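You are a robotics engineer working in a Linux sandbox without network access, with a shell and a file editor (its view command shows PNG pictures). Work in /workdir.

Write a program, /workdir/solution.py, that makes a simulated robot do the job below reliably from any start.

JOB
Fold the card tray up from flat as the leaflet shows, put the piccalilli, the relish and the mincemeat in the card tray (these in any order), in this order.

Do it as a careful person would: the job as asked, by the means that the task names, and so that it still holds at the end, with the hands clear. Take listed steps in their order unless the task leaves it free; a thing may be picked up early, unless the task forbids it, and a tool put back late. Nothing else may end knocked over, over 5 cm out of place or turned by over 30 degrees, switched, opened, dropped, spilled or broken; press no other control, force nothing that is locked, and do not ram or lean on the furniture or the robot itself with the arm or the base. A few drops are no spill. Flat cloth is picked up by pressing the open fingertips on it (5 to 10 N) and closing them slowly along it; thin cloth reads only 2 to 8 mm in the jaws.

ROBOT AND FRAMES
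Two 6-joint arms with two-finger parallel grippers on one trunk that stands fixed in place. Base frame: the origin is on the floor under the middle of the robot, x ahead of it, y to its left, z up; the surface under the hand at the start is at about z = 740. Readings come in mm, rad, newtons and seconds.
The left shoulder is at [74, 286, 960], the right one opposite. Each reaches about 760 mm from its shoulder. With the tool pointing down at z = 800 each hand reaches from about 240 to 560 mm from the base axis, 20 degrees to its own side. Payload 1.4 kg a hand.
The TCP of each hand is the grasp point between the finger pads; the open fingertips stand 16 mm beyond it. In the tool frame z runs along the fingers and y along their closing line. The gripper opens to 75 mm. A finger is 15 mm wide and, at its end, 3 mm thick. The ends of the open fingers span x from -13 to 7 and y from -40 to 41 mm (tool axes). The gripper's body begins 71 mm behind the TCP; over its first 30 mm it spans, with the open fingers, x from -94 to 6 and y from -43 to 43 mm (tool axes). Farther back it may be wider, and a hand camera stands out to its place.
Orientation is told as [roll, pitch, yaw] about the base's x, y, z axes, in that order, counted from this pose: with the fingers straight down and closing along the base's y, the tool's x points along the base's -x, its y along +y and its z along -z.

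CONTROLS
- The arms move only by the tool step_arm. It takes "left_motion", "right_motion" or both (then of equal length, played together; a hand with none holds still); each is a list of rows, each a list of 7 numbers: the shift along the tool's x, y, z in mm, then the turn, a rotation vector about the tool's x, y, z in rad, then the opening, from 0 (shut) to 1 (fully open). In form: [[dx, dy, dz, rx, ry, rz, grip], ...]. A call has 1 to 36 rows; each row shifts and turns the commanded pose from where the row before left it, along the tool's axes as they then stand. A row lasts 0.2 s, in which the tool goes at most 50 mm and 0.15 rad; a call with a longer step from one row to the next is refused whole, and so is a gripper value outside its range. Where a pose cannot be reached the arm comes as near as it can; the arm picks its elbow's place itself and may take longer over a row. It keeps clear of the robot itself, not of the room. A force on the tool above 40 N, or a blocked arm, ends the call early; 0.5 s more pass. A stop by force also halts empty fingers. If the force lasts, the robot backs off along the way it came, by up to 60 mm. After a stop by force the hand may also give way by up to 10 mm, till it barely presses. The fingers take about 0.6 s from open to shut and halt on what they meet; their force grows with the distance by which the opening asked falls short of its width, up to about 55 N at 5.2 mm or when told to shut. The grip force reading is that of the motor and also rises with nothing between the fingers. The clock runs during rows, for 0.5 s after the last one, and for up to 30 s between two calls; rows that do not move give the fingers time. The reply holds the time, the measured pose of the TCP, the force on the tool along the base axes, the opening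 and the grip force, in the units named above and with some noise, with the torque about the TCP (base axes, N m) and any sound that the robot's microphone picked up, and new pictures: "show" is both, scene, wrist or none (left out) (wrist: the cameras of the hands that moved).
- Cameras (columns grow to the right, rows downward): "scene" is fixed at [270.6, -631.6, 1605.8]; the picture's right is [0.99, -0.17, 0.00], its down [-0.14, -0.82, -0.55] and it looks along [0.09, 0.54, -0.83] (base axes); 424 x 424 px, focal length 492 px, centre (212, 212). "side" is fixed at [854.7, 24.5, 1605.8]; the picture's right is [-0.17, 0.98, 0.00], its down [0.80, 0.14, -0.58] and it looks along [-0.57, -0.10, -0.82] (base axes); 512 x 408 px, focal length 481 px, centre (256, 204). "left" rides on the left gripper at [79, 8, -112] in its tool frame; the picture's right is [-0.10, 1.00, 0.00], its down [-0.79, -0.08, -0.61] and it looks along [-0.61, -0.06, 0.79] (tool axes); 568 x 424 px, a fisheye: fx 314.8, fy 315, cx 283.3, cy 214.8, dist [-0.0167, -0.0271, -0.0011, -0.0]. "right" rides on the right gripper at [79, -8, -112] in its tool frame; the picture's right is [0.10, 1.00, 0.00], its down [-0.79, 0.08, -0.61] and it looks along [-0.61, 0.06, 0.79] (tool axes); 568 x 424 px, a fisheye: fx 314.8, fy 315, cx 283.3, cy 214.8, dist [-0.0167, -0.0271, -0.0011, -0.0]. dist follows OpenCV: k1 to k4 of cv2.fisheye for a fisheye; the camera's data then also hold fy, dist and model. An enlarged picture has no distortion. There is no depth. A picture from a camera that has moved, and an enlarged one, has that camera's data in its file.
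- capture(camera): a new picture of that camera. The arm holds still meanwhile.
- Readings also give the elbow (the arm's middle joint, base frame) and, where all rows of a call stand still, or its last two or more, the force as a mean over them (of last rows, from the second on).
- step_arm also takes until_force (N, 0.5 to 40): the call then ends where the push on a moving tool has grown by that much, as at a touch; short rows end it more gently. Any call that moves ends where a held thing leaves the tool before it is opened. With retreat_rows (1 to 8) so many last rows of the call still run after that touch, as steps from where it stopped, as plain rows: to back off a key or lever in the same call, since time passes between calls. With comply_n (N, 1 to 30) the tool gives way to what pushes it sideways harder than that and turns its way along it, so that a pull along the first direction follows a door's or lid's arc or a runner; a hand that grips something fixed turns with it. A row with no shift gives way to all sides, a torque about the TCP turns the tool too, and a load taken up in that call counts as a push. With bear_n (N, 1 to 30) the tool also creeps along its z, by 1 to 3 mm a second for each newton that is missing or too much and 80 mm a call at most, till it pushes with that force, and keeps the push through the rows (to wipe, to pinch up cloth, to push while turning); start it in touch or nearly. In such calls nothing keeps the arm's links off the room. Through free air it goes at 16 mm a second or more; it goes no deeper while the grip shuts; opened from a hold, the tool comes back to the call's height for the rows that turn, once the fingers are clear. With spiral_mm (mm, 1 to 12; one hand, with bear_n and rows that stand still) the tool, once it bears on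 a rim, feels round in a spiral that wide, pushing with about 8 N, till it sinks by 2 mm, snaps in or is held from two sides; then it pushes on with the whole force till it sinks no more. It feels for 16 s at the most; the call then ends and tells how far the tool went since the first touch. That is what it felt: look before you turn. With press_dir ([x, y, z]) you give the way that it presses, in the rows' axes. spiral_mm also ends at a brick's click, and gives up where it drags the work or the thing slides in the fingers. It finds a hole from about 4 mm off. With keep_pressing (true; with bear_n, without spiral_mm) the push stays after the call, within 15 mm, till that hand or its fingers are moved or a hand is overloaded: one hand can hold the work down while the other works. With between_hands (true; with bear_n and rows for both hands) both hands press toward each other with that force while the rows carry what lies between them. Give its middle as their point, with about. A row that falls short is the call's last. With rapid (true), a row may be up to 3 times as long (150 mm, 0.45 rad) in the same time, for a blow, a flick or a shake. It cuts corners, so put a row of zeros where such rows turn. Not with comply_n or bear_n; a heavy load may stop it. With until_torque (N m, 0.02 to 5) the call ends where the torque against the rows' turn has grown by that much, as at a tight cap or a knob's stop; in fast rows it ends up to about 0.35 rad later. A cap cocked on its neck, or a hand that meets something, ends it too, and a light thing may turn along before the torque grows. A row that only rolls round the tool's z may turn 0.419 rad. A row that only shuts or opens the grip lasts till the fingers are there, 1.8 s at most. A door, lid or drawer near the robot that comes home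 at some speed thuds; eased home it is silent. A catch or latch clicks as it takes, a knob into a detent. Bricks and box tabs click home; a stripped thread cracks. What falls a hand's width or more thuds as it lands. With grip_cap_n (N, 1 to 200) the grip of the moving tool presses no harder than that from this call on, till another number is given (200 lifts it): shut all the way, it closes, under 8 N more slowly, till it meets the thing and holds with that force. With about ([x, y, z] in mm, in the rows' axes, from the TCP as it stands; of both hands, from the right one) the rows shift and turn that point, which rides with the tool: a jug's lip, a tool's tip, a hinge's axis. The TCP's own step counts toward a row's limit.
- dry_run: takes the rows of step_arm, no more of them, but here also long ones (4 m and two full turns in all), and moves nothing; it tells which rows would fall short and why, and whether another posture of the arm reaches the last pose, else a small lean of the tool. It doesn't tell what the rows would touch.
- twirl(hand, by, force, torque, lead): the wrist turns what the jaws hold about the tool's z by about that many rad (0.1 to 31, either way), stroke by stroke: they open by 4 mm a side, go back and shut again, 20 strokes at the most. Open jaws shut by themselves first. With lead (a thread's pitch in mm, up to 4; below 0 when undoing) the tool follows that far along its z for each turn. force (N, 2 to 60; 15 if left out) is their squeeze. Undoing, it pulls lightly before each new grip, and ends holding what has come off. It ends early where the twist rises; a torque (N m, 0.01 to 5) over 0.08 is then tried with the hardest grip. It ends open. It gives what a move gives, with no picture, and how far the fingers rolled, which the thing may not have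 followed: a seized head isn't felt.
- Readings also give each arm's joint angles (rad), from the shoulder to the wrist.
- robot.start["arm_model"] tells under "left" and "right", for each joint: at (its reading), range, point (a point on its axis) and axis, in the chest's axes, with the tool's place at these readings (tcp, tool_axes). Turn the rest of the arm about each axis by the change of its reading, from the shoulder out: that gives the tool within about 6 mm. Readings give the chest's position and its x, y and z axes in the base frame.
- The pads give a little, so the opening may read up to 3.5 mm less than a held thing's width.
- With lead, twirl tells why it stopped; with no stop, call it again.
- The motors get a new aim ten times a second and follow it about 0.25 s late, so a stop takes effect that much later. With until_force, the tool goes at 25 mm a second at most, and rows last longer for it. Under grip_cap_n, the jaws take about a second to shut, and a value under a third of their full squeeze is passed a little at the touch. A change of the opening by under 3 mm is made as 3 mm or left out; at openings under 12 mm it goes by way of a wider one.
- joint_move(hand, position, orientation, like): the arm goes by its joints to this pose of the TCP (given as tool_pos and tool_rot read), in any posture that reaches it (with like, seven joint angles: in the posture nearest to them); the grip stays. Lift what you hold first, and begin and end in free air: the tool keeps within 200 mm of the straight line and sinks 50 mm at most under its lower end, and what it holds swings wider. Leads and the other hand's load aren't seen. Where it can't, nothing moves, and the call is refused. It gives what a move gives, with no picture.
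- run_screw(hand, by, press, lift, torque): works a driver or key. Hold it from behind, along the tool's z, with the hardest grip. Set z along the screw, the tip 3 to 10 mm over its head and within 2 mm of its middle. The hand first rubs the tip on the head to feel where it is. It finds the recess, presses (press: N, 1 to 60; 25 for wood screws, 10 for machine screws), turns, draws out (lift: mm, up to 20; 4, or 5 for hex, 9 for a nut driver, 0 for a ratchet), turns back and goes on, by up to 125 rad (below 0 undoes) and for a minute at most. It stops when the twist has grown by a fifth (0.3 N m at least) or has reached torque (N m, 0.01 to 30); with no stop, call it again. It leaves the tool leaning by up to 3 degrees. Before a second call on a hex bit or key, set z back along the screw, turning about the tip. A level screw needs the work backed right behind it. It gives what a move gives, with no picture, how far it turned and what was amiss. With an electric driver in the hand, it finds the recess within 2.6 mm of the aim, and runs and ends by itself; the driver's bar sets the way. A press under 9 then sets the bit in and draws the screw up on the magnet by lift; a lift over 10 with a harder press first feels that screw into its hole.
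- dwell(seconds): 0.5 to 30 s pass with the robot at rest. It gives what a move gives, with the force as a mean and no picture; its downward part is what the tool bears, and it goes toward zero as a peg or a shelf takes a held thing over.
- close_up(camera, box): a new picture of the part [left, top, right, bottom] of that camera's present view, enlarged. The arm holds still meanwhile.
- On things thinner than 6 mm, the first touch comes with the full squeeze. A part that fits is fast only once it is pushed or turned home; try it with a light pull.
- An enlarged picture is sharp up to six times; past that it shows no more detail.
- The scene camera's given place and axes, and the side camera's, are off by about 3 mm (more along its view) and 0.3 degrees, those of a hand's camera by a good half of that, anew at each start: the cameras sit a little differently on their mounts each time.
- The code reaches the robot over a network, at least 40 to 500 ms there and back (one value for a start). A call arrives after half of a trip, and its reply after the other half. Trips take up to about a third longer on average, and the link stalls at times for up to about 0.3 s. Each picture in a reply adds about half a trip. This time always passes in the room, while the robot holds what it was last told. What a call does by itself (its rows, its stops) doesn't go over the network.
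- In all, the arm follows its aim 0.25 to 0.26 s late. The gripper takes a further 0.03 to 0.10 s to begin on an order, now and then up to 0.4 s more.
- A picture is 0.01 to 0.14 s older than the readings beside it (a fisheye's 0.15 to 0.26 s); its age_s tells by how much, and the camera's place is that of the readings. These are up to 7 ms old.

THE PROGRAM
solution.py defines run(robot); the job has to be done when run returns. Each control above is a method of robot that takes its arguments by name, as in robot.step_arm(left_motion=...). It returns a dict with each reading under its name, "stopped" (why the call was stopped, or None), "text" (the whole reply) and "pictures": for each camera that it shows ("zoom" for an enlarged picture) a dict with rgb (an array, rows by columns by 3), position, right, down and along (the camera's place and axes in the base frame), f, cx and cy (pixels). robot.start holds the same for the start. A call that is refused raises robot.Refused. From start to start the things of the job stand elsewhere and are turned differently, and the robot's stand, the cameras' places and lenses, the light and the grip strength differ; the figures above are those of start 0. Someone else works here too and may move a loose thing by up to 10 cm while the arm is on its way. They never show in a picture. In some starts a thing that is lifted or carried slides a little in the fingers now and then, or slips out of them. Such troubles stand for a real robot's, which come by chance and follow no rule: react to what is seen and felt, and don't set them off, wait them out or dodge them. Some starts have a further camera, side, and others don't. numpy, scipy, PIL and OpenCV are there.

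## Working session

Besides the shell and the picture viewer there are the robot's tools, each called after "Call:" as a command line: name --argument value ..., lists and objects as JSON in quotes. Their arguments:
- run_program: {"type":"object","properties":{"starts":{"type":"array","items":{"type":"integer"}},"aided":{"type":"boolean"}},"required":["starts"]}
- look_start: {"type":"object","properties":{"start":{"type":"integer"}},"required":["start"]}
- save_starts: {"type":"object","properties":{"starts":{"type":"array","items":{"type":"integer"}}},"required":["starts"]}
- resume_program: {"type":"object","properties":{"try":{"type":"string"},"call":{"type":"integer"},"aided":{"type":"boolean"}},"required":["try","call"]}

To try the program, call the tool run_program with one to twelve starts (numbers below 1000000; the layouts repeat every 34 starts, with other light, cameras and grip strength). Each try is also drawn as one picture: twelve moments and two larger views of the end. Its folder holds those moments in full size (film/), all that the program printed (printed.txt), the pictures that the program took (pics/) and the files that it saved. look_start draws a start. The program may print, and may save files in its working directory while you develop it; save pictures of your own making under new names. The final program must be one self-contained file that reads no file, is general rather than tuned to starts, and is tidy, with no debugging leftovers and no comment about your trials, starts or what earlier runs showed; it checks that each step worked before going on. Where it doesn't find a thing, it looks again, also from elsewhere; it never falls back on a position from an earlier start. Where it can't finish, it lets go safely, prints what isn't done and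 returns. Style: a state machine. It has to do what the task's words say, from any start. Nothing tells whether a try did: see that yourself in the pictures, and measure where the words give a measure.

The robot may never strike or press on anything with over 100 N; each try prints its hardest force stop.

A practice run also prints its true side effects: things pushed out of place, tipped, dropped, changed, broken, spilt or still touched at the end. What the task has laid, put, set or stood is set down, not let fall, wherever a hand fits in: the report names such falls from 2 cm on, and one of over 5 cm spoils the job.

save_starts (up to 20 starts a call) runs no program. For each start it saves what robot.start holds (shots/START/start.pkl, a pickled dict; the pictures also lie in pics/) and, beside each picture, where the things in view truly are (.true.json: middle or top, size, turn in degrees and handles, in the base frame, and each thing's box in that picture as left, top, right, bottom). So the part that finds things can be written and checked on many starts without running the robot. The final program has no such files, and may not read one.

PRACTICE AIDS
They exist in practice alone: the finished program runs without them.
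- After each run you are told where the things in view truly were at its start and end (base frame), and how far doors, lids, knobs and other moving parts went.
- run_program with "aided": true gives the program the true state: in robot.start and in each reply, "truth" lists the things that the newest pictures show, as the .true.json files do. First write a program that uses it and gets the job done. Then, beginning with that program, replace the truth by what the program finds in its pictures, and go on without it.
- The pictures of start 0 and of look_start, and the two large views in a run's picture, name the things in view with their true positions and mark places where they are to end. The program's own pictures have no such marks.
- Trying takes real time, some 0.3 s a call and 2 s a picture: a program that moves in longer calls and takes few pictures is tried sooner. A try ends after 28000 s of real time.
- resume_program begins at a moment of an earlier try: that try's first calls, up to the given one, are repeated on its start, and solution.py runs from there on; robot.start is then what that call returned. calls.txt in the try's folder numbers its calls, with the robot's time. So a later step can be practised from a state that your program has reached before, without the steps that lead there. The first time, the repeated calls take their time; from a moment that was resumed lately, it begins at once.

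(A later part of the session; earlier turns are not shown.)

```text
truly, parts that move: card tray left front ear turns from 90 (shut) to 0 (open) degrees: -0 at the start, -12.2 to 164.6 on the way, 89.5 at the end; card tray front wall turns from 90 (shut) to 0 (open) degrees: -0 at the start, -0 to 140.4 on the way, 89.4 at the end; card tray right inner wall turns from 90 (shut) to 0 (open) degrees: -0 at the start, -0 to 129.4 on the way, 92.3 at the end; card tray right back ear turns from 90 (shut) to 0 (open) degrees: -0 at the start, -7.6 to 148.3 on the way, 89.5 at the end; card tray right wall top turns from 90 (shut) to 0 (open) degrees: -0 at the start, -0.4 to 88.4 on the way, 86.8 at the end; card tray right outer wall turns from 90 (shut) to 0 (open) degrees: 0 at the start, -0.3 to 90.7 on the way, 89.4 at the end; card tray left outer wall turns from 90 (shut) to 0 (open) degrees: 0 at the start, -0.1 to 90.7 on the way, 89.4 at the end; card tray left wall top turns from 90 (shut) to 0 (open) degrees: -0 at the start, -1.8 to 89.1 on the way, 87.5 at the end
Done: the tray is folded and holds the three jars.

start 5138: the program ran to its end; ended at 1035 s after 445 calls; force stops 0; side effects: none; picture: runs/109_start5138/film.png
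truly, at the start (base frame, mm): card tray middle [415.0, 38.0, 741.0], turned 77.0 degrees; piccalilli middle [291.0, 277.0, 775.0], turned 21.0 degrees; card tray inside top [411.0, 39.0, 743.0], turned 77.0 degrees; relish middle [406.0, -294.0, 775.0], turned 178.0 degrees; mincemeat middle [557.0, -221.0, 775.0], turned -157.0 degrees; card tray right back ear middle [368.0, 187.0, 741.0], turned to -0.0 degrees (shut 90.0, open 0.0); card tray back wall middle [336.0, 56.0, 741.0], turned to -0.0 degrees (shut 90.0, open 0.0); card tray right outer wall middle [446.0, 172.0, 741.0], turned to 0.0 degrees (shut 90.0, open 0.0); card tray right wall top middle [452.0, 199.0, 741.0], turned to -0.0 degrees (shut 90.0, open 0.0); card tray right inner wall middle [458.0, 225.0, 741.0], turned to -0.0 degrees (shut 90.0, open 0.0); card tray left back ear middle [307.0, -75.0, 741.0], turned to 0.0 degrees (shut 90.0, open 0.0); card tray right front ear middle [522.0, 151.0, 741.0], turned to 0.0 degrees (shut 90.0, open 0.0); card tray front wall middle [493.0, 20.0, 741.0], turned to -0.0 degrees (shut 90.0, open 0.0); card tray left outer wall middle [384.0, -96.0, 741.0], turned to 0.0 degrees (shut 90.0, open 0.0); card tray left wall top middle [378.0, -122.0, 741.0], turned to -0.0 degrees (shut 90.0, open 0.0); card tray left front ear middle [462.0, -111.0, 741.0], turned to -0.0 degrees (shut 90.0, open 0.0)
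truly, at the end (base frame, mm): card tray middle [391.0, -9.0, 741.0], turned 80.0 degrees; piccalilli middle [402.0, 52.0, 778.0], turned -33.0 degrees; card tray inside top [387.0, -8.0, 743.0], turned 80.0 degrees; relish middle [391.0, -8.0, 778.0], turned -147.0 degrees; mincemeat middle [380.0, -72.0, 778.0], turned -123.0 degrees; card tray left wall top middle [372.0, -118.0, 790.0], turned to 87.6 degrees (shut 90.0, open 0.0); card tray right wall top middle [410.0, 99.0, 790.0], turned to 88.0 degrees (shut 90.0, open 0.0); card tray left outer wall middle [372.0, -121.0, 766.0], turned to 89.4 degrees (shut 90.0, open 0.0); card tray right outer wall middle [411.0, 103.0, 766.0], turned to 89.4 degrees (shut 90.0, open 0.0); card tray left inner wall middle [373.0, -114.0, 766.0], turned to 91.5 degrees (shut 90.0, open 0.0); card tray left back ear middle [340.0, -112.0, 764.0], turned to 89.5 degrees (shut 90.0, open 0.0); card tray left front ear middle [404.0, -123.0, 764.0], turned to 89.5 degrees (shut 90.0, open 0.0); card tray right inner wall middle [410.0, 96.0, 766.0], turned to 91.2 degrees (shut 90.0, open 0.0); card tray right front ear middle [442.0, 94.0, 764.0], turned to 89.5 degrees (shut 90.0, open 0.0); card tray right back ear middle [378.0, 105.0, 764.0], turned to 89.5 degrees (shut 90.0, open 0.0); card tray back wall middle [335.0, 1.0, 766.0], turned to 89.4 degrees (shut 90.0, open 0.0)
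truly, parts that move: card tray right back ear turns from 90 (shut) to 0 (open) degrees: -0 at the start, -14.6 to 163.1 on the way, 89.5 at the end; card tray back wall turns from 90 (shut) to 0 (open) degrees: -0 at the start, -0 to 141.5 on the way, 89.4 at the end; card tray right outer wall turns from 90 (shut) to 0 (open) degrees: 0 at the start, -0.4 to 90.8 on the way, 89.4 at the end; card tray right wall top turns from 90 (shut) to 0 (open) degrees: -0 at the start, -0.4 to 89.5 on the way, 88 at the end; card tray right inner wall turns from 90 (shut) to 0 (open) degrees: -0 at the start, -0 to 125.3 on the way, 91.2 at the end; card tray left back ear turns from 90 (shut) to 0 (open) degrees: 0 at the start, -14.6 to 163.6 on the way, 89.5 at the end; card tray right front ear turns from 90 (shut) to 0 (open) degrees: 0 at the start, -6.9 to 145.3 on the way, 89.5 at the end; card tray front wall turns from 90 (shut) to 0 (open) degrees: -0 at the start, -0 to 137.9 on the way, 89.4 at the end
Done: the tray is folded and holds the three jars.

start 5139: the program ran to its end; ended at 1111 s after 467 calls; force stops 0; side effects: none; picture: runs/109_start5139/film.png
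truly, at the start (base frame, mm): card tray middle [495.0, 38.0, 741.0], turned 105.0 degrees; piccalilli middle [405.0, 299.0, 775.0], turned 145.0 degrees; card tray inside top [491.0, 37.0, 743.0], turned 105.0 degrees; relish middle [681.0, -352.0, 775.0], turned 19.0 degrees; mincemeat middle [564.0, -259.0, 775.0], turned 144.0 degrees; card tray right back ear middle [384.0, 147.0, 741.0], turned to -0.0 degrees (shut 90.0, open 0.0); card tray back wall middle [417.0, 17.0, 741.0], turned to -0.0 degrees (shut 90.0, open 0.0); card tray right outer wall middle [459.0, 171.0, 741.0], turned to 0.0 degrees (shut 90.0, open 0.0); card tray right wall top middle [452.0, 197.0, 741.0], turned to -0.0 degrees (shut 90.0, open 0.0); card tray right inner wall middle [446.0, 223.0, 741.0], turned to -0.0 degrees (shut 90.0, open 0.0); card tray left back ear middle [452.0, -113.0, 741.0], turned to 0.0 degrees (shut 90.0, open 0.0); card tray right front ear middle [537.0, 188.0, 741.0], turned to 0.0 degrees (shut 90.0, open 0.0); card tray front wall middle [573.0, 58.0, 741.0], turned to -0.0 degrees (shut 90.0, open 0.0); card tray left outer wall middle [530.0, -95.0, 741.0], turned to 0.0 degrees (shut 90.0, open 0.0); card tray left wall top middle [537.0, -122.0, 741.0], turned to -0.0 degrees (shut 90.0, open 0.0); card tray left inner wall middle [544.0, -148.0, 741.0], turned to -0.0 degrees (shut 90.0, open 0.0)
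truly, at the end (base frame, mm): card tray middle [389.0, -10.0, 741.0], turned 80.0 degrees; piccalilli middle [401.0, 51.0, 778.0], turned 89.0 degrees; card tray inside top [385.0, -9.0, 743.0], turned 80.0 degrees; relish middle [389.0, -11.0, 778.0], turned 38.0 degrees; mincemeat middle [378.0, -71.0, 778.0], turned 133.0 degrees; card tray right wall top middle [408.0, 99.0, 790.0], turned to 86.9 degrees (shut 90.0, open 0.0); card tray left wall top middle [369.0, -118.0, 790.0], turned to 87.1 degrees (shut 90.0, open 0.0); card tray right outer wall middle [409.0, 102.0, 766.0], turned to 89.4 degrees (shut 90.0, open 0.0); card tray left outer wall middle [368.0, -121.0, 766.0], turned to 89.4 degrees (shut 90.0, open 0.0); card tray right inner wall middle [408.0, 95.0, 766.0], turned to 92.3 degrees (shut 90.0, open 0.0); card tray right back ear middle [377.0, 104.0, 764.0], turned to 89.5 degrees (shut 90.0, open 0.0); card tray left inner wall middle [370.0, -114.0, 766.0], turned to 92.0 degrees (shut 90.0, open 0.0); card tray left back ear middle [338.0, -112.0, 764.0], turned to 89.5 degrees (shut 90.0, open 0.0); card tray right front ear middle [440.0, 93.0, 764.0], turned to 89.5 degrees (shut 90.0, open 0.0); card tray left front ear middle [401.0, -124.0, 764.0], turned to 89.5 degrees (shut 90.0, open 0.0); card tray back wall middle [333.0, 1.0, 766.0], turned to 90.6 degrees (shut 90.0, open 0.0)
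truly, parts that move: card tray right back ear turns from 90 (shut) to 0 (open) degrees: -0 at the start, -21 to 163 on the way, 89.5 at the end; card tray back wall turns from 90 (shut) to 0 (open) degrees: -0 at the start, -0 to 143.6 on the way, 90.6 at the end; card tray right outer wall turns from 90 (shut) to 0 (open) degrees: 0 at the start, -1.3 to 90.6 on the way, 89.4 at the end; card tray right wall top turns from 90 (shut) to 0 (open) degrees: -0 at the start, -1.6 to 88.4 on the way, 86.9 at the end; card tray right inner wall turns from 90 (shut) to 0 (open) degrees: -0 at the start, -0 to 128.3 on the way, 92.3 at the end; card tray left back ear turns from 90 (shut) to 0 (open) degrees: 0 at the start, -21 to 163.6 on the way, 89.5 at the end; card tray right front ear turns from 90 (shut) to 0 (open) degrees: 0 at the start, -18.5 to 142.6 on the way, 89.5 at the end; card tray front wall turns from 90 (shut) to 0 (open) degrees: -0 at the start, -0 to 142.7 on the way, 89.4 at the end
Done: the tray is folded and holds the three jars.

start 5140: the program ran to its end; ended at 1076 s after 456 calls; force stops 0; side effects: none; picture: runs/109_start5140/film.png
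truly, at the start (base frame, mm): card tray middle [386.0, 81.0, 741.0], turned -90.0 degrees; piccalilli middle [496.0, 335.0, 775.0], turned -9.0 degrees; card tray inside top [390.0, 81.0, 743.0], turned -90.0 degrees; relish middle [310.0, -312.0, 775.0], turned 79.0 degrees; mincemeat middle [446.0, -203.0, 775.0], turned 120.0 degrees; card tray left outer wall middle [385.0, 218.0, 741.0], turned to 0.0 degrees (shut 90.0, open 0.0); card tray left front ear middle [306.0, 215.0, 741.0], turned to -0.0 degrees (shut 90.0, open 0.0); card tray left wall top middle [385.0, 246.0, 741.0], turned to -0.0 degrees (shut 90.0, open 0.0); card tray front wall middle [305.0, 81.0, 741.0], turned to -0.0 degrees (shut 90.0, open 0.0); card tray left inner wall middle [385.0, 273.0, 741.0], turned to -0.0 degrees (shut 90.0, open 0.0); card tray left back ear middle [465.0, 215.0, 741.0], turned to 0.0 degrees (shut 90.0, open 0.0); card tray right front ear middle [307.0, -54.0, 741.0], turned to 0.0 degrees (shut 90.0, open 0.0); card tray back wall middle [467.0, 81.0, 741.0], turned to -0.0 degrees (shut 90.0, open 0.0); card tray right inner wall middle [386.0, -111.0, 741.0], turned to -0.0 degrees (shut 90.0, open 0.0); card tray right wall top middle [386.0, -84.0, 741.0], turned to -0.0 degrees (shut 90.0, open 0.0); card tray right outer wall middle [386.0, -57.0, 741.0], turned to 0.0 degrees (shut 90.0, open 0.0)
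truly, at the end (base frame, mm): card tray middle [383.0, -13.0, 741.0], turned -100.0 degrees; piccalilli middle [394.0, 48.0, 778.0], turned -64.0 degrees; card tray inside top [387.0, -14.0, 743.0], turned -100.0 degrees; relish middle [384.0, -16.0, 778.0], turned 114.0 degrees; mincemeat middle [372.0, -74.0, 778.0], turned 155.0 degrees; card tray right wall top middle [365.0, -122.0, 790.0], turned to 86.8 degrees (shut 90.0, open 0.0); card tray left wall top middle [402.0, 96.0, 790.0], turned to 86.8 degrees (shut 90.0, open 0.0); card tray right outer wall middle [364.0, -125.0, 766.0], turned to 89.4 degrees (shut 90.0, open 0.0); card tray right inner wall middle [365.0, -118.0, 766.0], turned to 92.3 degrees (shut 90.0, open 0.0); card tray right back ear middle [396.0, -127.0, 764.0], turned to 89.5 degrees (shut 90.0, open 0.0); card tray right front ear middle [333.0, -116.0, 764.0], turned to 89.5 degrees (shut 90.0, open 0.0); card tray left outer wall middle [403.0, 99.0, 766.0], turned to 89.4 degrees (shut 90.0, open 0.0); card tray left back ear middle [434.0, 90.0, 764.0], turned to 89.5 degrees (shut 90.0, open 0.0); card tray left inner wall middle [402.0, 92.0, 766.0], turned to 92.3 degrees (shut 90.0, open 0.0); card tray left front ear middle [371.0, 101.0, 764.0], turned to 89.5 degrees (shut 90.0, open 0.0); card tray back wall middle [439.0, -23.0, 766.0], turned to 89.4 degrees (shut 90.0, open 0.0)
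truly, parts that move: card tray left outer wall turns from 90 (shut) to 0 (open) degrees: 0 at the start, -0.5 to 90.7 on the way, 89.4 at the end; card tray left front ear turns from 90 (shut) to 0 (open) degrees: -0 at the start, -14.8 to 164.3 on the way, 89.5 at the end; card tray left wall top turns from 90 (shut) to 0 (open) degrees: -0 at the start, -0.3 to 88.4 on the way, 86.8 at the end; card tray front wall turns from 90 (shut) to 0 (open) degrees: -0 at the start, -0 to 141.6 on the way, 89.4 at the end; card tray left inner wall turns from 90 (shut) to 0 (open) degrees: -0 at the start, -0 to 126.8 on the way, 92.3 at the end; card tray left back ear turns from 90 (shut) to 0 (open) degrees: 0 at the start, -9.4 to 145.1 on the way, 89.5 at the end; card tray right front ear turns from 90 (shut) to 0 (open) degrees: 0 at the start, -14.8 to 164.1 on the way, 89.5 at the end; card tray back wall turns from 90 (shut) to 0 (open) degrees: -0 at the start, -0 to 139.1 on the way, 89.4 at the end
Done: the tray is folded and holds the three jars.

start 5141: the program ran to its end; ended at 1053 s after 483 calls; force stops 0; side effects: none; picture: runs/109_start5141/film.png
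truly, at the start (base frame, mm): card tray middle [489.0, 8.0, 741.0], turned -70.0 degrees; piccalilli middle [404.0, 315.0, 775.0], turned -156.0 degrees; card tray inside top [493.0, 10.0, 743.0], turned -70.0 degrees; relish middle [466.0, -335.0, 775.0], turned 153.0 degrees; mincemeat middle [591.0, -222.0, 775.0], turned 137.0 degrees; card tray right front ear middle [460.0, -145.0, 741.0], turned to 0.0 degrees (shut 90.0, open 0.0); card tray front wall middle [413.0, -19.0, 741.0], turned to -0.0 degrees (shut 90.0, open 0.0); card tray right outer wall middle [535.0, -121.0, 741.0], turned to 0.0 degrees (shut 90.0, open 0.0); card tray right wall top middle [545.0, -147.0, 741.0], turned to -0.0 degrees (shut 90.0, open 0.0); card tray right inner wall middle [554.0, -172.0, 741.0], turned to -0.0 degrees (shut 90.0, open 0.0); card tray left front ear middle [370.0, 109.0, 741.0], turned to -0.0 degrees (shut 90.0, open 0.0); card tray right back ear middle [609.0, -92.0, 741.0], turned to -0.0 degrees (shut 90.0, open 0.0); card tray left outer wall middle [444.0, 138.0, 741.0], turned to 0.0 degrees (shut 90.0, open 0.0); card tray left wall top middle [434.0, 164.0, 741.0], turned to -0.0 degrees (shut 90.0, open 0.0); card tray left inner wall middle [425.0, 189.0, 741.0], turned to -0.0 degrees (shut 90.0, open 0.0); card tray back wall middle [566.0, 35.0, 741.0], turned to -0.0 degrees (shut 90.0, open 0.0)
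truly, at the end (base frame, mm): card tray middle [385.0, -5.0, 741.0], turned -102.0 degrees; piccalilli middle [396.0, 56.0, 778.0], turned 145.0 degrees; card tray inside top [389.0, -6.0, 743.0], turned -102.0 degrees; relish middle [372.0, -64.0, 778.0], turned 156.0 degrees; mincemeat middle [385.0, -5.0, 778.0], turned 80.0 degrees; card tray left wall top middle [408.0, 103.0, 790.0], turned to 86.7 degrees (shut 90.0, open 0.0); card tray right wall top middle [361.0, -113.0, 790.0], turned to 87.5 degrees (shut 90.0, open 0.0); card tray left outer wall middle [409.0, 106.0, 766.0], turned to 89.4 degrees (shut 90.0, open 0.0); card tray right outer wall middle [360.0, -116.0, 766.0], turned to 89.4 degrees (shut 90.0, open 0.0); card tray left inner wall middle [407.0, 99.0, 766.0], turned to 92.4 degrees (shut 90.0, open 0.0); card tray left front ear middle [377.0, 109.0, 764.0], turned to 89.5 degrees (shut 90.0, open 0.0); card tray right back ear middle [393.0, -120.0, 764.0], turned to 89.5 degrees (shut 90.0, open 0.0); card tray right inner wall middle [362.0, -109.0, 766.0], turned to 91.7 degrees (shut 90.0, open 0.0); card tray left back ear middle [440.0, 96.0, 764.0], turned to 89.5 degrees (shut 90.0, open 0.0); card tray right front ear middle [330.0, -106.0, 764.0], turned to 89.5 degrees (shut 90.0, open 0.0); card tray front wall middle [329.0, 7.0, 766.0], turned to 89.4 degrees (shut 90.0, open 0.0)
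truly, parts that move: card tray right front ear turns from 90 (shut) to 0 (open) degrees: 0 at the start, -14.1 to 163.8 on the way, 89.5 at the end; card tray front wall turns from 90 (shut) to 0 (open) degrees: -0 at the start, -0 to 141.3 on the way, 89.4 at the end; card tray right outer wall turns from 90 (shut) to 0 (open) degrees: 0 at the start, -0.2 to 90.7 on the way, 89.4 at the end; card tray right wall top turns from 90 (shut) to 0 (open) degrees: -0 at the start, -2.1 to 89.1 on the way, 87.5 at the end; card tray right inner wall turns from 90 (shut) to 0 (open) degrees: -0 at the start, -0.1 to 132.1 on the way, 91.7 at the end; card tray left front ear turns from 90 (shut) to 0 (open) degrees: -0 at the start, -14.1 to 164.2 on the way, 89.5 at the end; card tray right back ear turns from 90 (shut) to 0 (open) degrees: -0 at the start, -11.2 to 143.8 on the way, 89.5 at the end; card tray left outer wall turns from 90 (shut) to 0 (open) degrees: 0 at the start, -0.3 to 90.7 on the way, 89.4 at the end
Done: the tray is folded and holds the three jars.

start 5142: the program ran to its end; ended at 1000 s after 464 calls; force stops 0; side effects: none; picture: runs/109_start5142/film.png
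truly, at the start (base frame, mm): card tray middle [430.0, -57.0, 741.0], turned 73.0 degrees; piccalilli middle [396.0, 297.0, 775.0], turned -58.0 degrees; card tray inside top [426.0, -56.0, 743.0], turned 73.0 degrees; relish middle [466.0, -304.0, 775.0], turned -100.0 degrees; mincemeat middle [604.0, -58.0, 775.0], turned -163.0 degrees; card tray left inner wall middle [374.0, -240.0, 741.0], turned to -0.0 degrees (shut 90.0, open 0.0); card tray left wall top middle [382.0, -215.0, 741.0], turned to -0.0 degrees (shut 90.0, open 0.0); card tray left back ear middle [315.0, -163.0, 741.0], turned to 0.0 degrees (shut 90.0, open 0.0); card tray left outer wall middle [390.0, -188.0, 741.0], turned to 0.0 degrees (shut 90.0, open 0.0); card tray right back ear middle [393.0, 95.0, 741.0], turned to -0.0 degrees (shut 90.0, open 0.0); card tray left front ear middle [467.0, -208.0, 741.0], turned to -0.0 degrees (shut 90.0, open 0.0); card tray back wall middle [353.0, -33.0, 741.0], turned to -0.0 degrees (shut 90.0, open 0.0); card tray right outer wall middle [470.0, 75.0, 741.0], turned to 0.0 degrees (shut 90.0, open 0.0); card tray right wall top middle [478.0, 101.0, 741.0], turned to -0.0 degrees (shut 90.0, open 0.0); card tray right inner wall middle [485.0, 127.0, 741.0], turned to -0.0 degrees (shut 90.0, open 0.0); card tray front wall middle [507.0, -80.0, 741.0], turned to -0.0 degrees (shut 90.0, open 0.0)
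truly, at the end (base frame, mm): card tray middle [398.0, -17.0, 741.0], turned 80.0 degrees; piccalilli middle [409.0, 43.0, 778.0], turned -111.0 degrees; card tray inside top [395.0, -16.0, 743.0], turned 80.0 degrees; relish middle [388.0, -77.0, 778.0], turned -65.0 degrees; mincemeat middle [398.0, -17.0, 778.0], turned -158.0 degrees; card tray left wall top middle [380.0, -125.0, 790.0], turned to 86.9 degrees (shut 90.0, open 0.0); card tray right wall top middle [417.0, 92.0, 790.0], turned to 87.9 degrees (shut 90.0, open 0.0); card tray left outer wall middle [379.0, -129.0, 766.0], turned to 89.4 degrees (shut 90.0, open 0.0); card tray left inner wall middle [381.0, -122.0, 766.0], turned to 92.2 degrees (shut 90.0, open 0.0); card tray left back ear middle [348.0, -120.0, 764.0], turned to 89.5 degrees (shut 90.0, open 0.0); card tray left front ear middle [412.0, -131.0, 764.0], turned to 89.5 degrees (shut 90.0, open 0.0); card tray right outer wall middle [417.0, 95.0, 766.0], turned to 89.4 degrees (shut 90.0, open 0.0); card tray right inner wall middle [416.0, 88.0, 766.0], turned to 91.2 degrees (shut 90.0, open 0.0); card tray right back ear middle [385.0, 97.0, 764.0], turned to 89.5 degrees (shut 90.0, open 0.0); card tray back wall middle [343.0, -7.0, 766.0], turned to 89.4 degrees (shut 90.0, open 0.0); card tray front wall middle [454.0, -26.0, 766.0], turned to 89.4 degrees (shut 90.0, open 0.0)
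truly, parts that move: card tray left inner wall turns from 90 (shut) to 0 (open) degrees: -0 at the start, -0 to 131.7 on the way, 92.2 at the end; card tray left wall top turns from 90 (shut) to 0 (open) degrees: -0 at the start, -1.4 to 88.4 on the way, 86.9 at the end; card tray left back ear turns from 90 (shut) to 0 (open) degrees: 0 at the start, -14 to 163.7 on the way, 89.5 at the end; card tray left outer wall turns from 90 (shut) to 0 (open) degrees: 0 at the start, 0 to 90.7 on the way, 89.4 at the end; card tray right back ear turns from 90 (shut) to 0 (open) degrees: -0 at the start, -14 to 163.7 on the way, 89.5 at the end; card tray left front ear turns from 90 (shut) to 0 (open) degrees: -0 at the start, -7.6 to 146.1 on the way, 89.5 at the end; card tray back wall turns from 90 (shut) to 0 (open) degrees: -0 at the start, -0 to 141.2 on the way, 89.4 at the end; card tray right outer wall turns from 90 (shut) to 0 (open) degrees: 0 at the start, -0.5 to 90.7 on the way, 89.4 at the end
Done: the tray is folded and holds the three jars.

start 5143: the program ran to its end; ended at 1156 s after 446 calls; force stops 0; side effects: none; picture: runs/109_start5143/film.png
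truly, at the start (base frame, mm): card tray middle [369.0, 62.0, 741.0], turned -127.0 degrees; piccalilli middle [257.0, 307.0, 775.0], turned 31.0 degrees; card tray inside top [372.0, 60.0, 743.0], turned -127.0 degrees; relish middle [551.0, -177.0, 775.0], turned -159.0 degrees; mincemeat middle [238.0, -311.0, 775.0], turned 180.0 degrees; card tray right back ear middle [350.0, -93.0, 741.0], turned to -0.0 degrees (shut 90.0, open 0.0); card tray right inner wall middle [253.0, -90.0, 741.0], turned to -0.0 degrees (shut 90.0, open 0.0); card tray right wall top middle [269.0, -69.0, 741.0], turned to -0.0 degrees (shut 90.0, open 0.0); card tray right outer wall middle [286.0, -47.0, 741.0], turned to 0.0 degrees (shut 90.0, open 0.0); card tray front wall middle [305.0, 111.0, 741.0], turned to -0.0 degrees (shut 90.0, open 0.0); card tray right front ear middle [224.0, 3.0, 741.0], turned to 0.0 degrees (shut 90.0, open 0.0); card tray back wall middle [433.0, 13.0, 741.0], turned to -0.0 degrees (shut 90.0, open 0.0); card tray left front ear middle [388.0, 217.0, 741.0], turned to -0.0 degrees (shut 90.0, open 0.0); card tray left outer wall middle [453.0, 171.0, 741.0], turned to 0.0 degrees (shut 90.0, open 0.0); card tray left wall top middle [469.0, 193.0, 741.0], turned to -0.0 degrees (shut 90.0, open 0.0); card tray left back ear middle [514.0, 121.0, 741.0], turned to 0.0 degrees (shut 90.0, open 0.0)
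truly, at the end (base frame, mm): card tray middle [392.0, -9.0, 741.0], turned -101.0 degrees; piccalilli middle [406.0, 52.0, 778.0], turned -26.0 degrees; card tray inside top [396.0, -10.0, 743.0], turned -101.0 degrees; relish middle [379.0, -72.0, 778.0], turned -126.0 degrees; mincemeat middle [391.0, -10.0, 778.0], turned -147.0 degrees; card tray right wall top middle [371.0, -117.0, 790.0], turned to 86.8 degrees (shut 90.0, open 0.0); card tray left wall top middle [413.0, 99.0, 790.0], turned to 87.0 degrees (shut 90.0, open 0.0); card tray right outer wall middle [370.0, -121.0, 766.0], turned to 89.4 degrees (shut 90.0, open 0.0); card tray left outer wall middle [413.0, 102.0, 766.0], turned to 89.4 degrees (shut 90.0, open 0.0); card tray right inner wall middle [371.0, -114.0, 766.0], turned to 92.3 degrees (shut 90.0, open 0.0); card tray right back ear middle [402.0, -123.0, 764.0], turned to 89.5 degrees (shut 90.0, open 0.0); card tray left inner wall middle [412.0, 95.0, 766.0], turned to 92.1 degrees (shut 90.0, open 0.0); card tray left back ear middle [444.0, 93.0, 764.0], turned to 89.5 degrees (shut 90.0, open 0.0); card tray left front ear middle [381.0, 105.0, 764.0], turned to 89.5 degrees (shut 90.0, open 0.0); card tray front wall middle [336.0, 2.0, 766.0], turned to 89.4 degrees (shut 90.0, open 0.0); card tray back wall middle [447.0, -20.0, 766.0], turned to 89.4 degrees (shut 90.0, open 0.0)
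truly, parts that move: card tray right back ear turns from 90 (shut) to 0 (open) degrees: -0 at the start, -11.4 to 142.2 on the way, 89.5 at the end; card tray right inner wall turns from 90 (shut) to 0 (open) degrees: -0 at the start, -0 to 133.1 on the way, 92.3 at the end; card tray right wall top turns from 90 (shut) to 0 (open) degrees: -0 at the start, -2 to 88.4 on the way, 86.8 at the end; card tray right outer wall turns from 90 (shut) to 0 (open) degrees: 0 at the start, -0.1 to 90.7 on the way, 89.4 at the end; card tray front wall turns from 90 (shut) to 0 (open) degrees: -0 at the start, -0 to 141.6 on the way, 89.4 at the end; card tray right front ear turns from 90 (shut) to 0 (open) degrees: 0 at the start, -14.7 to 162.7 on the way, 89.5 at the end; card tray back wall turns from 90 (shut) to 0 (open) degrees: -0 at the start, -0 to 140 on the way, 89.4 at the end; card tray left front ear turns from 90 (shut) to 0 (open) degrees: -0 at the start, -14.7 to 163.8 on the way, 89.5 at the end
Done: the tray is folded and holds the three jars.

start 5144: the program ran to its end; ended at 1093 s after 476 calls; force stops 0; side effects: none; picture: runs/109_start5144/film.png
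truly, at the start (base frame, mm): card tray middle [447.0, 20.0, 741.0], turned -54.0 degrees; piccalilli middle [243.0, 166.0, 775.0], turned 4.0 degrees; card tray inside top [451.0, 22.0, 743.0], turned -54.0 degrees; relish middle [286.0, -263.0, 775.0], turned 73.0 degrees; mincemeat middle [443.0, -343.0, 775.0], turned -49.0 degrees; card tray left front ear middle [304.0, 81.0, 741.0], turned to -0.0 degrees (shut 90.0, open 0.0); card tray right front ear middle [463.0, -135.0, 741.0], turned to 0.0 degrees (shut 90.0, open 0.0); card tray left outer wall middle [366.0, 131.0, 741.0], turned to 0.0 degrees (shut 90.0, open 0.0); card tray left wall top middle [350.0, 153.0, 741.0], turned to -0.0 degrees (shut 90.0, open 0.0); card tray left inner wall middle [334.0, 174.0, 741.0], turned to -0.0 degrees (shut 90.0, open 0.0); card tray front wall middle [382.0, -28.0, 741.0], turned to -0.0 degrees (shut 90.0, open 0.0); card tray left back ear middle [432.0, 175.0, 741.0], turned to 0.0 degrees (shut 90.0, open 0.0); card tray right inner wall middle [561.0, -134.0, 741.0], turned to -0.0 degrees (shut 90.0, open 0.0); card tray right wall top middle [545.0, -113.0, 741.0], turned to -0.0 degrees (shut 90.0, open 0.0); card tray right outer wall middle [529.0, -91.0, 741.0], turned to 0.0 degrees (shut 90.0, open 0.0); card tray back wall middle [512.0, 68.0, 741.0], turned to -0.0 degrees (shut 90.0, open 0.0)
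truly, at the end (base frame, mm): card tray middle [395.0, -10.0, 741.0], turned -101.0 degrees; piccalilli middle [407.0, 54.0, 778.0], turned -53.0 degrees; card tray inside top [398.0, -11.0, 743.0], turned -101.0 degrees; relish middle [396.0, -11.0, 778.0], turned 106.0 degrees; mincemeat middle [383.0, -70.0, 778.0], turned -16.0 degrees; card tray left wall top middle [416.0, 98.0, 790.0], turned to 87.2 degrees (shut 90.0, open 0.0); card tray right wall top middle [373.0, -118.0, 790.0], turned to 86.8 degrees (shut 90.0, open 0.0); card tray left outer wall middle [417.0, 101.0, 766.0], turned to 89.4 degrees (shut 90.0, open 0.0); card tray right outer wall middle [372.0, -122.0, 766.0], turned to 89.4 degrees (shut 90.0, open 0.0); card tray left inner wall middle [415.0, 94.0, 766.0], turned to 92.0 degrees (shut 90.0, open 0.0); card tray right inner wall middle [374.0, -115.0, 766.0], turned to 92.3 degrees (shut 90.0, open 0.0); card tray right back ear middle [405.0, -125.0, 764.0], turned to 89.5 degrees (shut 90.0, open 0.0); card tray left front ear middle [384.0, 104.0, 764.0], turned to 89.5 degrees (shut 90.0, open 0.0); card tray left back ear middle [448.0, 92.0, 764.0], turned to 89.5 degrees (shut 90.0, open 0.0); card tray right front ear middle [341.0, -112.0, 764.0], turned to 89.5 degrees (shut 90.0, open 0.0); card tray back wall middle [450.0, -21.0, 766.0], turned to 89.4 degrees (shut 90.0, open 0.0)
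truly, parts that move: card tray left front ear turns from 90 (shut) to 0 (open) degrees: -0 at the start, -16.9 to 164 on the way, 89.5 at the end; card tray right front ear turns from 90 (shut) to 0 (open) degrees: 0 at the start, -16.9 to 164.2 on the way, 89.5 at the end; card tray left outer wall turns from 90 (shut) to 0 (open) degrees: 0 at the start, -0.5 to 90.7 on the way, 89.4 at the end; card tray left wall top turns from 90 (shut) to 0 (open) degrees: -0 at the start, -0 to 88.7 on the way, 87.2 at the end; card tray left inner wall turns from 90 (shut) to 0 (open) degrees: -0 at the start, -0 to 126.8 on the way, 92 at the end; card tray front wall turns from 90 (shut) to 0 (open) degrees: -0 at the start, -0 to 142.1 on the way, 89.4 at the end; card tray left back ear turns from 90 (shut) to 0 (open) degrees: 0 at the start, -13.7 to 145.4 on the way, 89.5 at the end; card tray right inner wall turns from 90 (shut) to 0 (open) degrees: -0 at the start, -0 to 133.9 on the way, 92.3 at the end
Done: the tray is folded and holds the three jars.

start 5145: the program ran to its end; ended at 1145 s after 492 calls; force stops 0; side effects: none; picture: runs/109_start5145/film.png
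truly, at the start (base frame, mm): card tray middle [463.0, 48.0, 741.0], turned 119.0 degrees; piccalilli middle [284.0, 295.0, 775.0], turned 19.0 degrees; card tray inside top [460.0, 46.0, 743.0], turned 119.0 degrees; relish middle [431.0, -182.0, 775.0], turned -33.0 degrees; mincemeat middle [298.0, 12.0, 775.0], turned 35.0 degrees; card tray right inner wall middle [372.0, 217.0, 741.0], turned to -0.0 degrees (shut 90.0, open 0.0); card tray right wall top middle [385.0, 193.0, 741.0], turned to -0.0 degrees (shut 90.0, open 0.0); card tray right outer wall middle [398.0, 169.0, 741.0], turned to 0.0 degrees (shut 90.0, open 0.0); card tray right back ear middle [330.0, 128.0, 741.0], turned to -0.0 degrees (shut 90.0, open 0.0); card tray right front ear middle [469.0, 204.0, 741.0], turned to 0.0 degrees (shut 90.0, open 0.0); card tray left back ear middle [458.0, -108.0, 741.0], turned to 0.0 degrees (shut 90.0, open 0.0); card tray back wall middle [392.0, 10.0, 741.0], turned to -0.0 degrees (shut 90.0, open 0.0); card tray left outer wall middle [529.0, -73.0, 741.0], turned to 0.0 degrees (shut 90.0, open 0.0); card tray left wall top middle [542.0, -97.0, 741.0], turned to -0.0 degrees (shut 90.0, open 0.0); card tray front wall middle [534.0, 87.0, 741.0], turned to -0.0 degrees (shut 90.0, open 0.0); card tray left inner wall middle [555.0, -120.0, 741.0], turned to -0.0 degrees (shut 90.0, open 0.0)
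truly, at the end (base frame, mm): card tray middle [394.0, -17.0, 741.0], turned 82.0 degrees; piccalilli middle [395.0, -16.0, 778.0], turned -35.0 degrees; card tray inside top [390.0, -16.0, 743.0], turned 82.0 degrees; relish middle [385.0, -78.0, 778.0], turned -12.0 degrees; mincemeat middle [403.0, 45.0, 778.0], turned -18.0 degrees; card tray left wall top middle [378.0, -126.0, 790.0], turned to 87.3 degrees (shut 90.0, open 0.0); card tray right wall top middle [410.0, 92.0, 790.0], turned to 88.5 degrees (shut 90.0, open 0.0); card tray left outer wall middle [378.0, -129.0, 766.0], turned to 89.4 degrees (shut 90.0, open 0.0); card tray left inner wall middle [379.0, -122.0, 766.0], turned to 91.8 degrees (shut 90.0, open 0.0); card tray left back ear middle [346.0, -121.0, 764.0], turned to 89.5 degrees (shut 90.0, open 0.0); card tray left front ear middle [410.0, -131.0, 764.0], turned to 89.5 degrees (shut 90.0, open 0.0); card tray right outer wall middle [410.0, 95.0, 766.0], turned to 89.4 degrees (shut 90.0, open 0.0); card tray right inner wall middle [409.0, 88.0, 766.0], turned to 90.7 degrees (shut 90.0, open 0.0); card tray right back ear middle [378.0, 97.0, 764.0], turned to 89.5 degrees (shut 90.0, open 0.0); card tray back wall middle [338.0, -9.0, 766.0], turned to 89.4 degrees (shut 90.0, open 0.0); card tray front wall middle [450.0, -25.0, 766.0], turned to 89.4 degrees (shut 90.0, open 0.0)
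truly, parts that move: card tray right inner wall turns from 90 (shut) to 0 (open) degrees: -0 at the start, -0 to 125.7 on the way, 90.7 at the end; card tray right wall top turns from 90 (shut) to 0 (open) degrees: -0 at the start, -1.7 to 90.1 on the way, 88.5 at the end; card tray right outer wall turns from 90 (shut) to 0 (open) degrees: 0 at the start, -1.7 to 90.7 on the way, 89.4 at the end; card tray right back ear turns from 90 (shut) to 0 (open) degrees: -0 at the start, -13.6 to 163 on the way, 89.5 at the end; card tray right front ear turns from 90 (shut) to 0 (open) degrees: 0 at the start, -8.4 to 142.8 on the way, 89.5 at the end; card tray left back ear turns from 90 (shut) to 0 (open) degrees: 0 at the start, -13.6 to 163 on the way, 89.5 at the end; card tray back wall turns from 90 (shut) to 0 (open) degrees: -0 at the start, -0 to 141 on the way, 89.4 at the end; card tray left outer wall turns from 90 (shut) to 0 (open) degrees: 0 at the start, -0.1 to 90.7 on the way, 89.4 at the end
Done: the tray is folded and holds the three jars.

start 5146: the program ran to its end; ended at 1139 s after 457 calls; force stops 0; side effects: none; picture: runs/109_start5146/film.png
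truly, at the start (base frame, mm): card tray middle [378.0, -101.0, 741.0], turned 103.0 degrees; piccalilli middle [501.0, 297.0, 775.0], turned 171.0 degrees; card tray inside top [374.0, -102.0, 743.0], turned 103.0 degrees; relish middle [516.0, -432.0, 775.0], turned 14.0 degrees; mincemeat middle [557.0, -246.0, 775.0], turned 87.0 degrees; card tray left back ear middle [332.0, -250.0, 741.0], turned to 0.0 degrees (shut 90.0, open 0.0); card tray left wall top middle [416.0, -262.0, 741.0], turned to -0.0 degrees (shut 90.0, open 0.0); card tray left outer wall middle [410.0, -235.0, 741.0], turned to 0.0 degrees (shut 90.0, open 0.0); card tray left inner wall middle [422.0, -288.0, 741.0], turned to -0.0 degrees (shut 90.0, open 0.0); card tray right back ear middle [270.0, 11.0, 741.0], turned to -0.0 degrees (shut 90.0, open 0.0); card tray right outer wall middle [346.0, 33.0, 741.0], turned to 0.0 degrees (shut 90.0, open 0.0); card tray right wall top middle [340.0, 59.0, 741.0], turned to -0.0 degrees (shut 90.0, open 0.0); card tray back wall middle [300.0, -120.0, 741.0], turned to -0.0 degrees (shut 90.0, open 0.0); card tray right inner wall middle [334.0, 85.0, 741.0], turned to -0.0 degrees (shut 90.0, open 0.0); card tray left front ear middle [486.0, -214.0, 741.0], turned to -0.0 degrees (shut 90.0, open 0.0); card tray right front ear middle [424.0, 48.0, 741.0], turned to 0.0 degrees (shut 90.0, open 0.0)
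truly, at the end (base frame, mm): card tray middle [380.0, -5.0, 741.0], turned 79.0 degrees; piccalilli middle [391.0, 56.0, 778.0], turned 130.0 degrees; card tray inside top [376.0, -4.0, 743.0], turned 79.0 degrees; relish middle [381.0, -6.0, 778.0], turned 33.0 degrees; mincemeat middle [371.0, -65.0, 778.0], turned 46.0 degrees; card tray left wall top middle [359.0, -113.0, 790.0], turned to 88.0 degrees (shut 90.0, open 0.0); card tray right wall top middle [400.0, 103.0, 790.0], turned to 87.0 degrees (shut 90.0, open 0.0); card tray left outer wall middle [358.0, -117.0, 766.0], turned to 89.4 degrees (shut 90.0, open 0.0); card tray right outer wall middle [401.0, 107.0, 766.0], turned to 89.4 degrees (shut 90.0, open 0.0); card tray left inner wall middle [360.0, -110.0, 766.0], turned to 91.2 degrees (shut 90.0, open 0.0); card tray left front ear middle [391.0, -119.0, 764.0], turned to 89.5 degrees (shut 90.0, open 0.0); card tray left back ear middle [327.0, -107.0, 764.0], turned to 89.5 degrees (shut 90.0, open 0.0); card tray right inner wall middle [399.0, 99.0, 766.0], turned to 92.1 degrees (shut 90.0, open 0.0); card tray right back ear middle [368.0, 109.0, 764.0], turned to 89.5 degrees (shut 90.0, open 0.0); card tray right front ear middle [432.0, 97.0, 764.0], turned to 89.5 degrees (shut 90.0, open 0.0); card tray front wall middle [435.0, -16.0, 766.0], turned to 89.4 degrees (shut 90.0, open 0.0)
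truly, parts that move: card tray left back ear turns from 90 (shut) to 0 (open) degrees: 0 at the start, -19.9 to 162.6 on the way, 89.5 at the end; card tray left wall top turns from 90 (shut) to 0 (open) degrees: -0 at the start, -1.7 to 89.6 on the way, 88 at the end; card tray left outer wall turns from 90 (shut) to 0 (open) degrees: 0 at the start, -0.2 to 90.7 on the way, 89.4 at the end; card tray left inner wall turns from 90 (shut) to 0 (open) degrees: -0 at the start, -0 to 134 on the way, 91.2 at the end; card tray right back ear turns from 90 (shut) to 0 (open) degrees: -0 at the start, -19.9 to 163.5 on the way, 89.5 at the end; card tray right outer wall turns from 90 (shut) to 0 (open) degrees: 0 at the start, -0.1 to 90.6 on the way, 89.4 at the end; card tray right wall top turns from 90 (shut) to 0 (open) degrees: -0 at the start, -1.2 to 88.6 on the way, 87 at the end; card tray back wall turns from 90 (shut) to 0 (open) degrees: -0 at the start, -0 to 143.2 on the way, 89.4 at the end
Done: the tray is folded and holds the three jars.
```

```bash
cd /workdir; cmp solution.py tmp/solution_run108.py && echo same; cat runs/109_start*/printed.txt | sort | uniq -c
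```

```text
same
     12 Done: the tray is folded and holds the three jars.
```

Call:
run_program --starts '[5147,5148,5149,5150,5151,5152,5153,5154,5167,5168]'

```text
start 5147: the program ran to its end; ended at 1108 s after 456 calls; force stops 0; side effects: none; picture: runs/110_start5147/film.png
truly, at the start (base frame, mm): card tray middle [489.0, 95.0, 741.0], turned 69.0 degrees; piccalilli middle [385.0, 507.0, 775.0], turned 175.0 degrees; card tray inside top [485.0, 96.0, 743.0], turned 69.0 degrees; relish middle [442.0, -268.0, 775.0], turned 84.0 degrees; mincemeat middle [499.0, -165.0, 775.0], turned 111.0 degrees; card tray left inner wall middle [420.0, -84.0, 741.0], turned to -0.0 degrees (shut 90.0, open 0.0); card tray left back ear middle [367.0, -2.0, 741.0], turned to 0.0 degrees (shut 90.0, open 0.0); card tray left wall top middle [430.0, -59.0, 741.0], turned to -0.0 degrees (shut 90.0, open 0.0); card tray left outer wall middle [439.0, -33.0, 741.0], turned to 0.0 degrees (shut 90.0, open 0.0); card tray back wall middle [414.0, 124.0, 741.0], turned to -0.0 degrees (shut 90.0, open 0.0); card tray left front ear middle [514.0, -59.0, 741.0], turned to -0.0 degrees (shut 90.0, open 0.0); card tray right back ear middle [463.0, 249.0, 741.0], turned to -0.0 degrees (shut 90.0, open 0.0); card tray right outer wall middle [538.0, 223.0, 741.0], turned to 0.0 degrees (shut 90.0, open 0.0); card tray front wall middle [564.0, 66.0, 741.0], turned to -0.0 degrees (shut 90.0, open 0.0); card tray right wall top middle [548.0, 249.0, 741.0], turned to -0.0 degrees (shut 90.0, open 0.0); card tray right inner wall middle [558.0, 274.0, 741.0], turned to -0.0 degrees (shut 90.0, open 0.0)
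truly, at the end (base frame, mm): card tray middle [400.0, -41.0, 741.0], turned 82.0 degrees; piccalilli middle [410.0, 20.0, 778.0], turned 121.0 degrees; card tray inside top [396.0, -40.0, 743.0], turned 82.0 degrees; relish middle [400.0, -42.0, 778.0], turned 135.0 degrees; mincemeat middle [391.0, -103.0, 778.0], turned 146.0 degrees; card tray left wall top middle [384.0, -150.0, 790.0], turned to 88.1 degrees (shut 90.0, open 0.0); card tray right wall top middle [416.0, 68.0, 790.0], turned to 87.1 degrees (shut 90.0, open 0.0); card tray left outer wall middle [384.0, -153.0, 766.0], turned to 89.4 degrees (shut 90.0, open 0.0); card tray right outer wall middle [417.0, 72.0, 766.0], turned to 89.4 degrees (shut 90.0, open 0.0); card tray left back ear middle [352.0, -145.0, 764.0], turned to 89.5 degrees (shut 90.0, open 0.0); card tray left inner wall middle [385.0, -146.0, 766.0], turned to 91.1 degrees (shut 90.0, open 0.0); card tray right inner wall middle [416.0, 65.0, 766.0], turned to 92.0 degrees (shut 90.0, open 0.0); card tray right front ear middle [448.0, 64.0, 764.0], turned to 89.5 degrees (shut 90.0, open 0.0); card tray left front ear middle [416.0, -154.0, 764.0], turned to 89.5 degrees (shut 90.0, open 0.0); card tray right back ear middle [384.0, 73.0, 764.0], turned to 89.5 degrees (shut 90.0, open 0.0); card tray back wall middle [344.0, -33.0, 766.0], turned to 89.4 degrees (shut 90.0, open 0.0)
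truly, parts that move: card tray left inner wall turns from 90 (shut) to 0 (open) degrees: -0 at the start, -0 to 128.9 on the way, 91.1 at the end; card tray left back ear turns from 90 (shut) to 0 (open) degrees: 0 at the start, -12.4 to 163.1 on the way, 89.5 at the end; card tray left wall top turns from 90 (shut) to 0 (open) degrees: -0 at the start, -1.8 to 89.6 on the way, 88.1 at the end; card tray left outer wall turns from 90 (shut) to 0 (open) degrees: 0 at the start, -0.1 to 90.7 on the way, 89.4 at the end; card tray back wall turns from 90 (shut) to 0 (open) degrees: -0 at the start, -0 to 140.5 on the way, 89.4 at the end; card tray left front ear turns from 90 (shut) to 0 (open) degrees: -0 at the start, -10.4 to 145.9 on the way, 89.5 at the end; card tray right back ear turns from 90 (shut) to 0 (open) degrees: -0 at the start, -12.4 to 163.9 on the way, 89.5 at the end; card tray right outer wall turns from 90 (shut) to 0 (open) degrees: 0 at the start, -0.1 to 91 on the way, 89.4 at the end
Done: the tray is folded and holds the three jars.

start 5148: the program ran to its end; ended at 1097 s after 442 calls; force stops 0; side effects: none; picture: runs/110_start5148/film.png
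truly, at the start (base frame, mm): card tray middle [495.0, 14.0, 741.0], turned 88.0 degrees; piccalilli middle [547.0, 377.0, 775.0], turned -165.0 degrees; card tray inside top [491.0, 14.0, 743.0], turned 88.0 degrees; relish middle [422.0, -319.0, 775.0], turned 86.0 degrees; mincemeat middle [342.0, -86.0, 775.0], turned -172.0 degrees; card tray right back ear middle [420.0, 151.0, 741.0], turned to -0.0 degrees (shut 90.0, open 0.0); card tray left back ear middle [412.0, -118.0, 741.0], turned to 0.0 degrees (shut 90.0, open 0.0); card tray right wall top middle [500.0, 179.0, 741.0], turned to -0.0 degrees (shut 90.0, open 0.0); card tray right outer wall middle [500.0, 152.0, 741.0], turned to 0.0 degrees (shut 90.0, open 0.0); card tray right inner wall middle [501.0, 206.0, 741.0], turned to -0.0 degrees (shut 90.0, open 0.0); card tray back wall middle [415.0, 17.0, 741.0], turned to -0.0 degrees (shut 90.0, open 0.0); card tray left outer wall middle [491.0, -123.0, 741.0], turned to 0.0 degrees (shut 90.0, open 0.0); card tray left wall top middle [490.0, -151.0, 741.0], turned to -0.0 degrees (shut 90.0, open 0.0); card tray left inner wall middle [489.0, -177.0, 741.0], turned to -0.0 degrees (shut 90.0, open 0.0); card tray right front ear middle [579.0, 146.0, 741.0], turned to 0.0 degrees (shut 90.0, open 0.0); card tray left front ear middle [570.0, -123.0, 741.0], turned to -0.0 degrees (shut 90.0, open 0.0)
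truly, at the end (base frame, mm): card tray middle [397.0, -10.0, 741.0], turned 80.0 degrees; piccalilli middle [408.0, 51.0, 778.0], turned -176.0 degrees; card tray inside top [393.0, -9.0, 743.0], turned 80.0 degrees; relish middle [397.0, -11.0, 778.0], turned 107.0 degrees; mincemeat middle [386.0, -72.0, 778.0], turned -137.0 degrees; card tray left wall top middle [378.0, -119.0, 790.0], turned to 87.1 degrees (shut 90.0, open 0.0); card tray right wall top middle [415.0, 98.0, 790.0], turned to 87.0 degrees (shut 90.0, open 0.0); card tray left outer wall middle [377.0, -122.0, 766.0], turned to 89.4 degrees (shut 90.0, open 0.0); card tray right outer wall middle [416.0, 102.0, 766.0], turned to 89.4 degrees (shut 90.0, open 0.0); card tray left inner wall middle [378.0, -115.0, 766.0], turned to 92.0 degrees (shut 90.0, open 0.0); card tray left back ear middle [346.0, -113.0, 764.0], turned to 89.5 degrees (shut 90.0, open 0.0); card tray left front ear middle [409.0, -124.0, 764.0], turned to 89.5 degrees (shut 90.0, open 0.0); card tray right inner wall middle [415.0, 95.0, 766.0], turned to 92.1 degrees (shut 90.0, open 0.0); card tray right front ear middle [447.0, 93.0, 764.0], turned to 89.5 degrees (shut 90.0, open 0.0); card tray right back ear middle [384.0, 104.0, 764.0], turned to 89.5 degrees (shut 90.0, open 0.0); card tray back wall middle [341.0, 0.0, 766.0], turned to 89.4 degrees (shut 90.0, open 0.0)
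truly, parts that move: card tray right back ear turns from 90 (shut) to 0 (open) degrees: -0 at the start, -14.1 to 163.6 on the way, 89.5 at the end; card tray left back ear turns from 90 (shut) to 0 (open) degrees: 0 at the start, -14.1 to 164.1 on the way, 89.5 at the end; card tray right wall top turns from 90 (shut) to 0 (open) degrees: -0 at the start, -0.1 to 88.5 on the way, 87 at the end; card tray right outer wall turns from 90 (shut) to 0 (open) degrees: 0 at the start, -0.4 to 90.7 on the way, 89.4 at the end; card tray right inner wall turns from 90 (shut) to 0 (open) degrees: -0 at the start, -0 to 123.3 on the way, 92.1 at the end; card tray back wall turns from 90 (shut) to 0 (open) degrees: -0 at the start, -0 to 141.3 on the way, 89.4 at the end; card tray left outer wall turns from 90 (shut) to 0 (open) degrees: 0 at the start, -0.4 to 90.7 on the way, 89.4 at the end; card tray left wall top turns from 90 (shut) to 0 (open) degrees: -0 at the start, -0.2 to 88.6 on the way, 87.1 at the end
Done: the tray is folded and holds the three jars.

start 5149: the program ran to its end; ended at 1027 s after 476 calls; force stops 0; side effects: none; picture: runs/110_start5149/film.png
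truly, at the start (base frame, mm): card tray middle [364.0, 186.0, 741.0], turned -56.0 degrees; piccalilli middle [487.0, 487.0, 775.0], turned 115.0 degrees; card tray inside top [368.0, 188.0, 743.0], turned -56.0 degrees; relish middle [367.0, -184.0, 775.0], turned 120.0 degrees; mincemeat middle [515.0, -239.0, 775.0], turned 128.0 degrees; card tray left outer wall middle [288.0, 300.0, 741.0], turned to 0.0 degrees (shut 90.0, open 0.0); card tray left back ear middle [356.0, 341.0, 741.0], turned to 0.0 degrees (shut 90.0, open 0.0); card tray left wall top middle [273.0, 323.0, 741.0], turned to -0.0 degrees (shut 90.0, open 0.0); card tray back wall middle [432.0, 230.0, 741.0], turned to -0.0 degrees (shut 90.0, open 0.0); card tray left inner wall middle [258.0, 345.0, 741.0], turned to -0.0 degrees (shut 90.0, open 0.0); card tray left front ear middle [224.0, 254.0, 741.0], turned to -0.0 degrees (shut 90.0, open 0.0); card tray right front ear middle [373.0, 30.0, 741.0], turned to 0.0 degrees (shut 90.0, open 0.0); card tray front wall middle [297.0, 141.0, 741.0], turned to -0.0 degrees (shut 90.0, open 0.0); card tray right outer wall middle [441.0, 71.0, 741.0], turned to 0.0 degrees (shut 90.0, open 0.0); card tray right wall top middle [456.0, 48.0, 741.0], turned to -0.0 degrees (shut 90.0, open 0.0); card tray right inner wall middle [471.0, 26.0, 741.0], turned to -0.0 degrees (shut 90.0, open 0.0)
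truly, at the end (base frame, mm): card tray middle [384.0, -9.0, 741.0], turned -99.0 degrees; piccalilli middle [396.0, 54.0, 778.0], turned 61.0 degrees; card tray inside top [388.0, -9.0, 743.0], turned -99.0 degrees; relish middle [383.0, -9.0, 778.0], turned 156.0 degrees; mincemeat middle [373.0, -71.0, 778.0], turned 163.0 degrees; card tray right wall top middle [367.0, -118.0, 790.0], turned to 87.1 degrees (shut 90.0, open 0.0); card tray left wall top middle [401.0, 100.0, 790.0], turned to 87.0 degrees (shut 90.0, open 0.0); card tray right outer wall middle [366.0, -121.0, 766.0], turned to 89.4 degrees (shut 90.0, open 0.0); card tray right back ear middle [399.0, -122.0, 764.0], turned to 89.5 degrees (shut 90.0, open 0.0); card tray right inner wall middle [368.0, -114.0, 766.0], turned to 92.0 degrees (shut 90.0, open 0.0); card tray left outer wall middle [401.0, 104.0, 766.0], turned to 89.4 degrees (shut 90.0, open 0.0); card tray right front ear middle [335.0, -112.0, 764.0], turned to 89.5 degrees (shut 90.0, open 0.0); card tray left inner wall middle [400.0, 97.0, 766.0], turned to 92.2 degrees (shut 90.0, open 0.0); card tray left back ear middle [433.0, 95.0, 764.0], turned to 89.5 degrees (shut 90.0, open 0.0); card tray left front ear middle [369.0, 105.0, 764.0], turned to 89.5 degrees (shut 90.0, open 0.0); leaflet middle [642.0, 208.0, 873.0], turned -84.0 degrees
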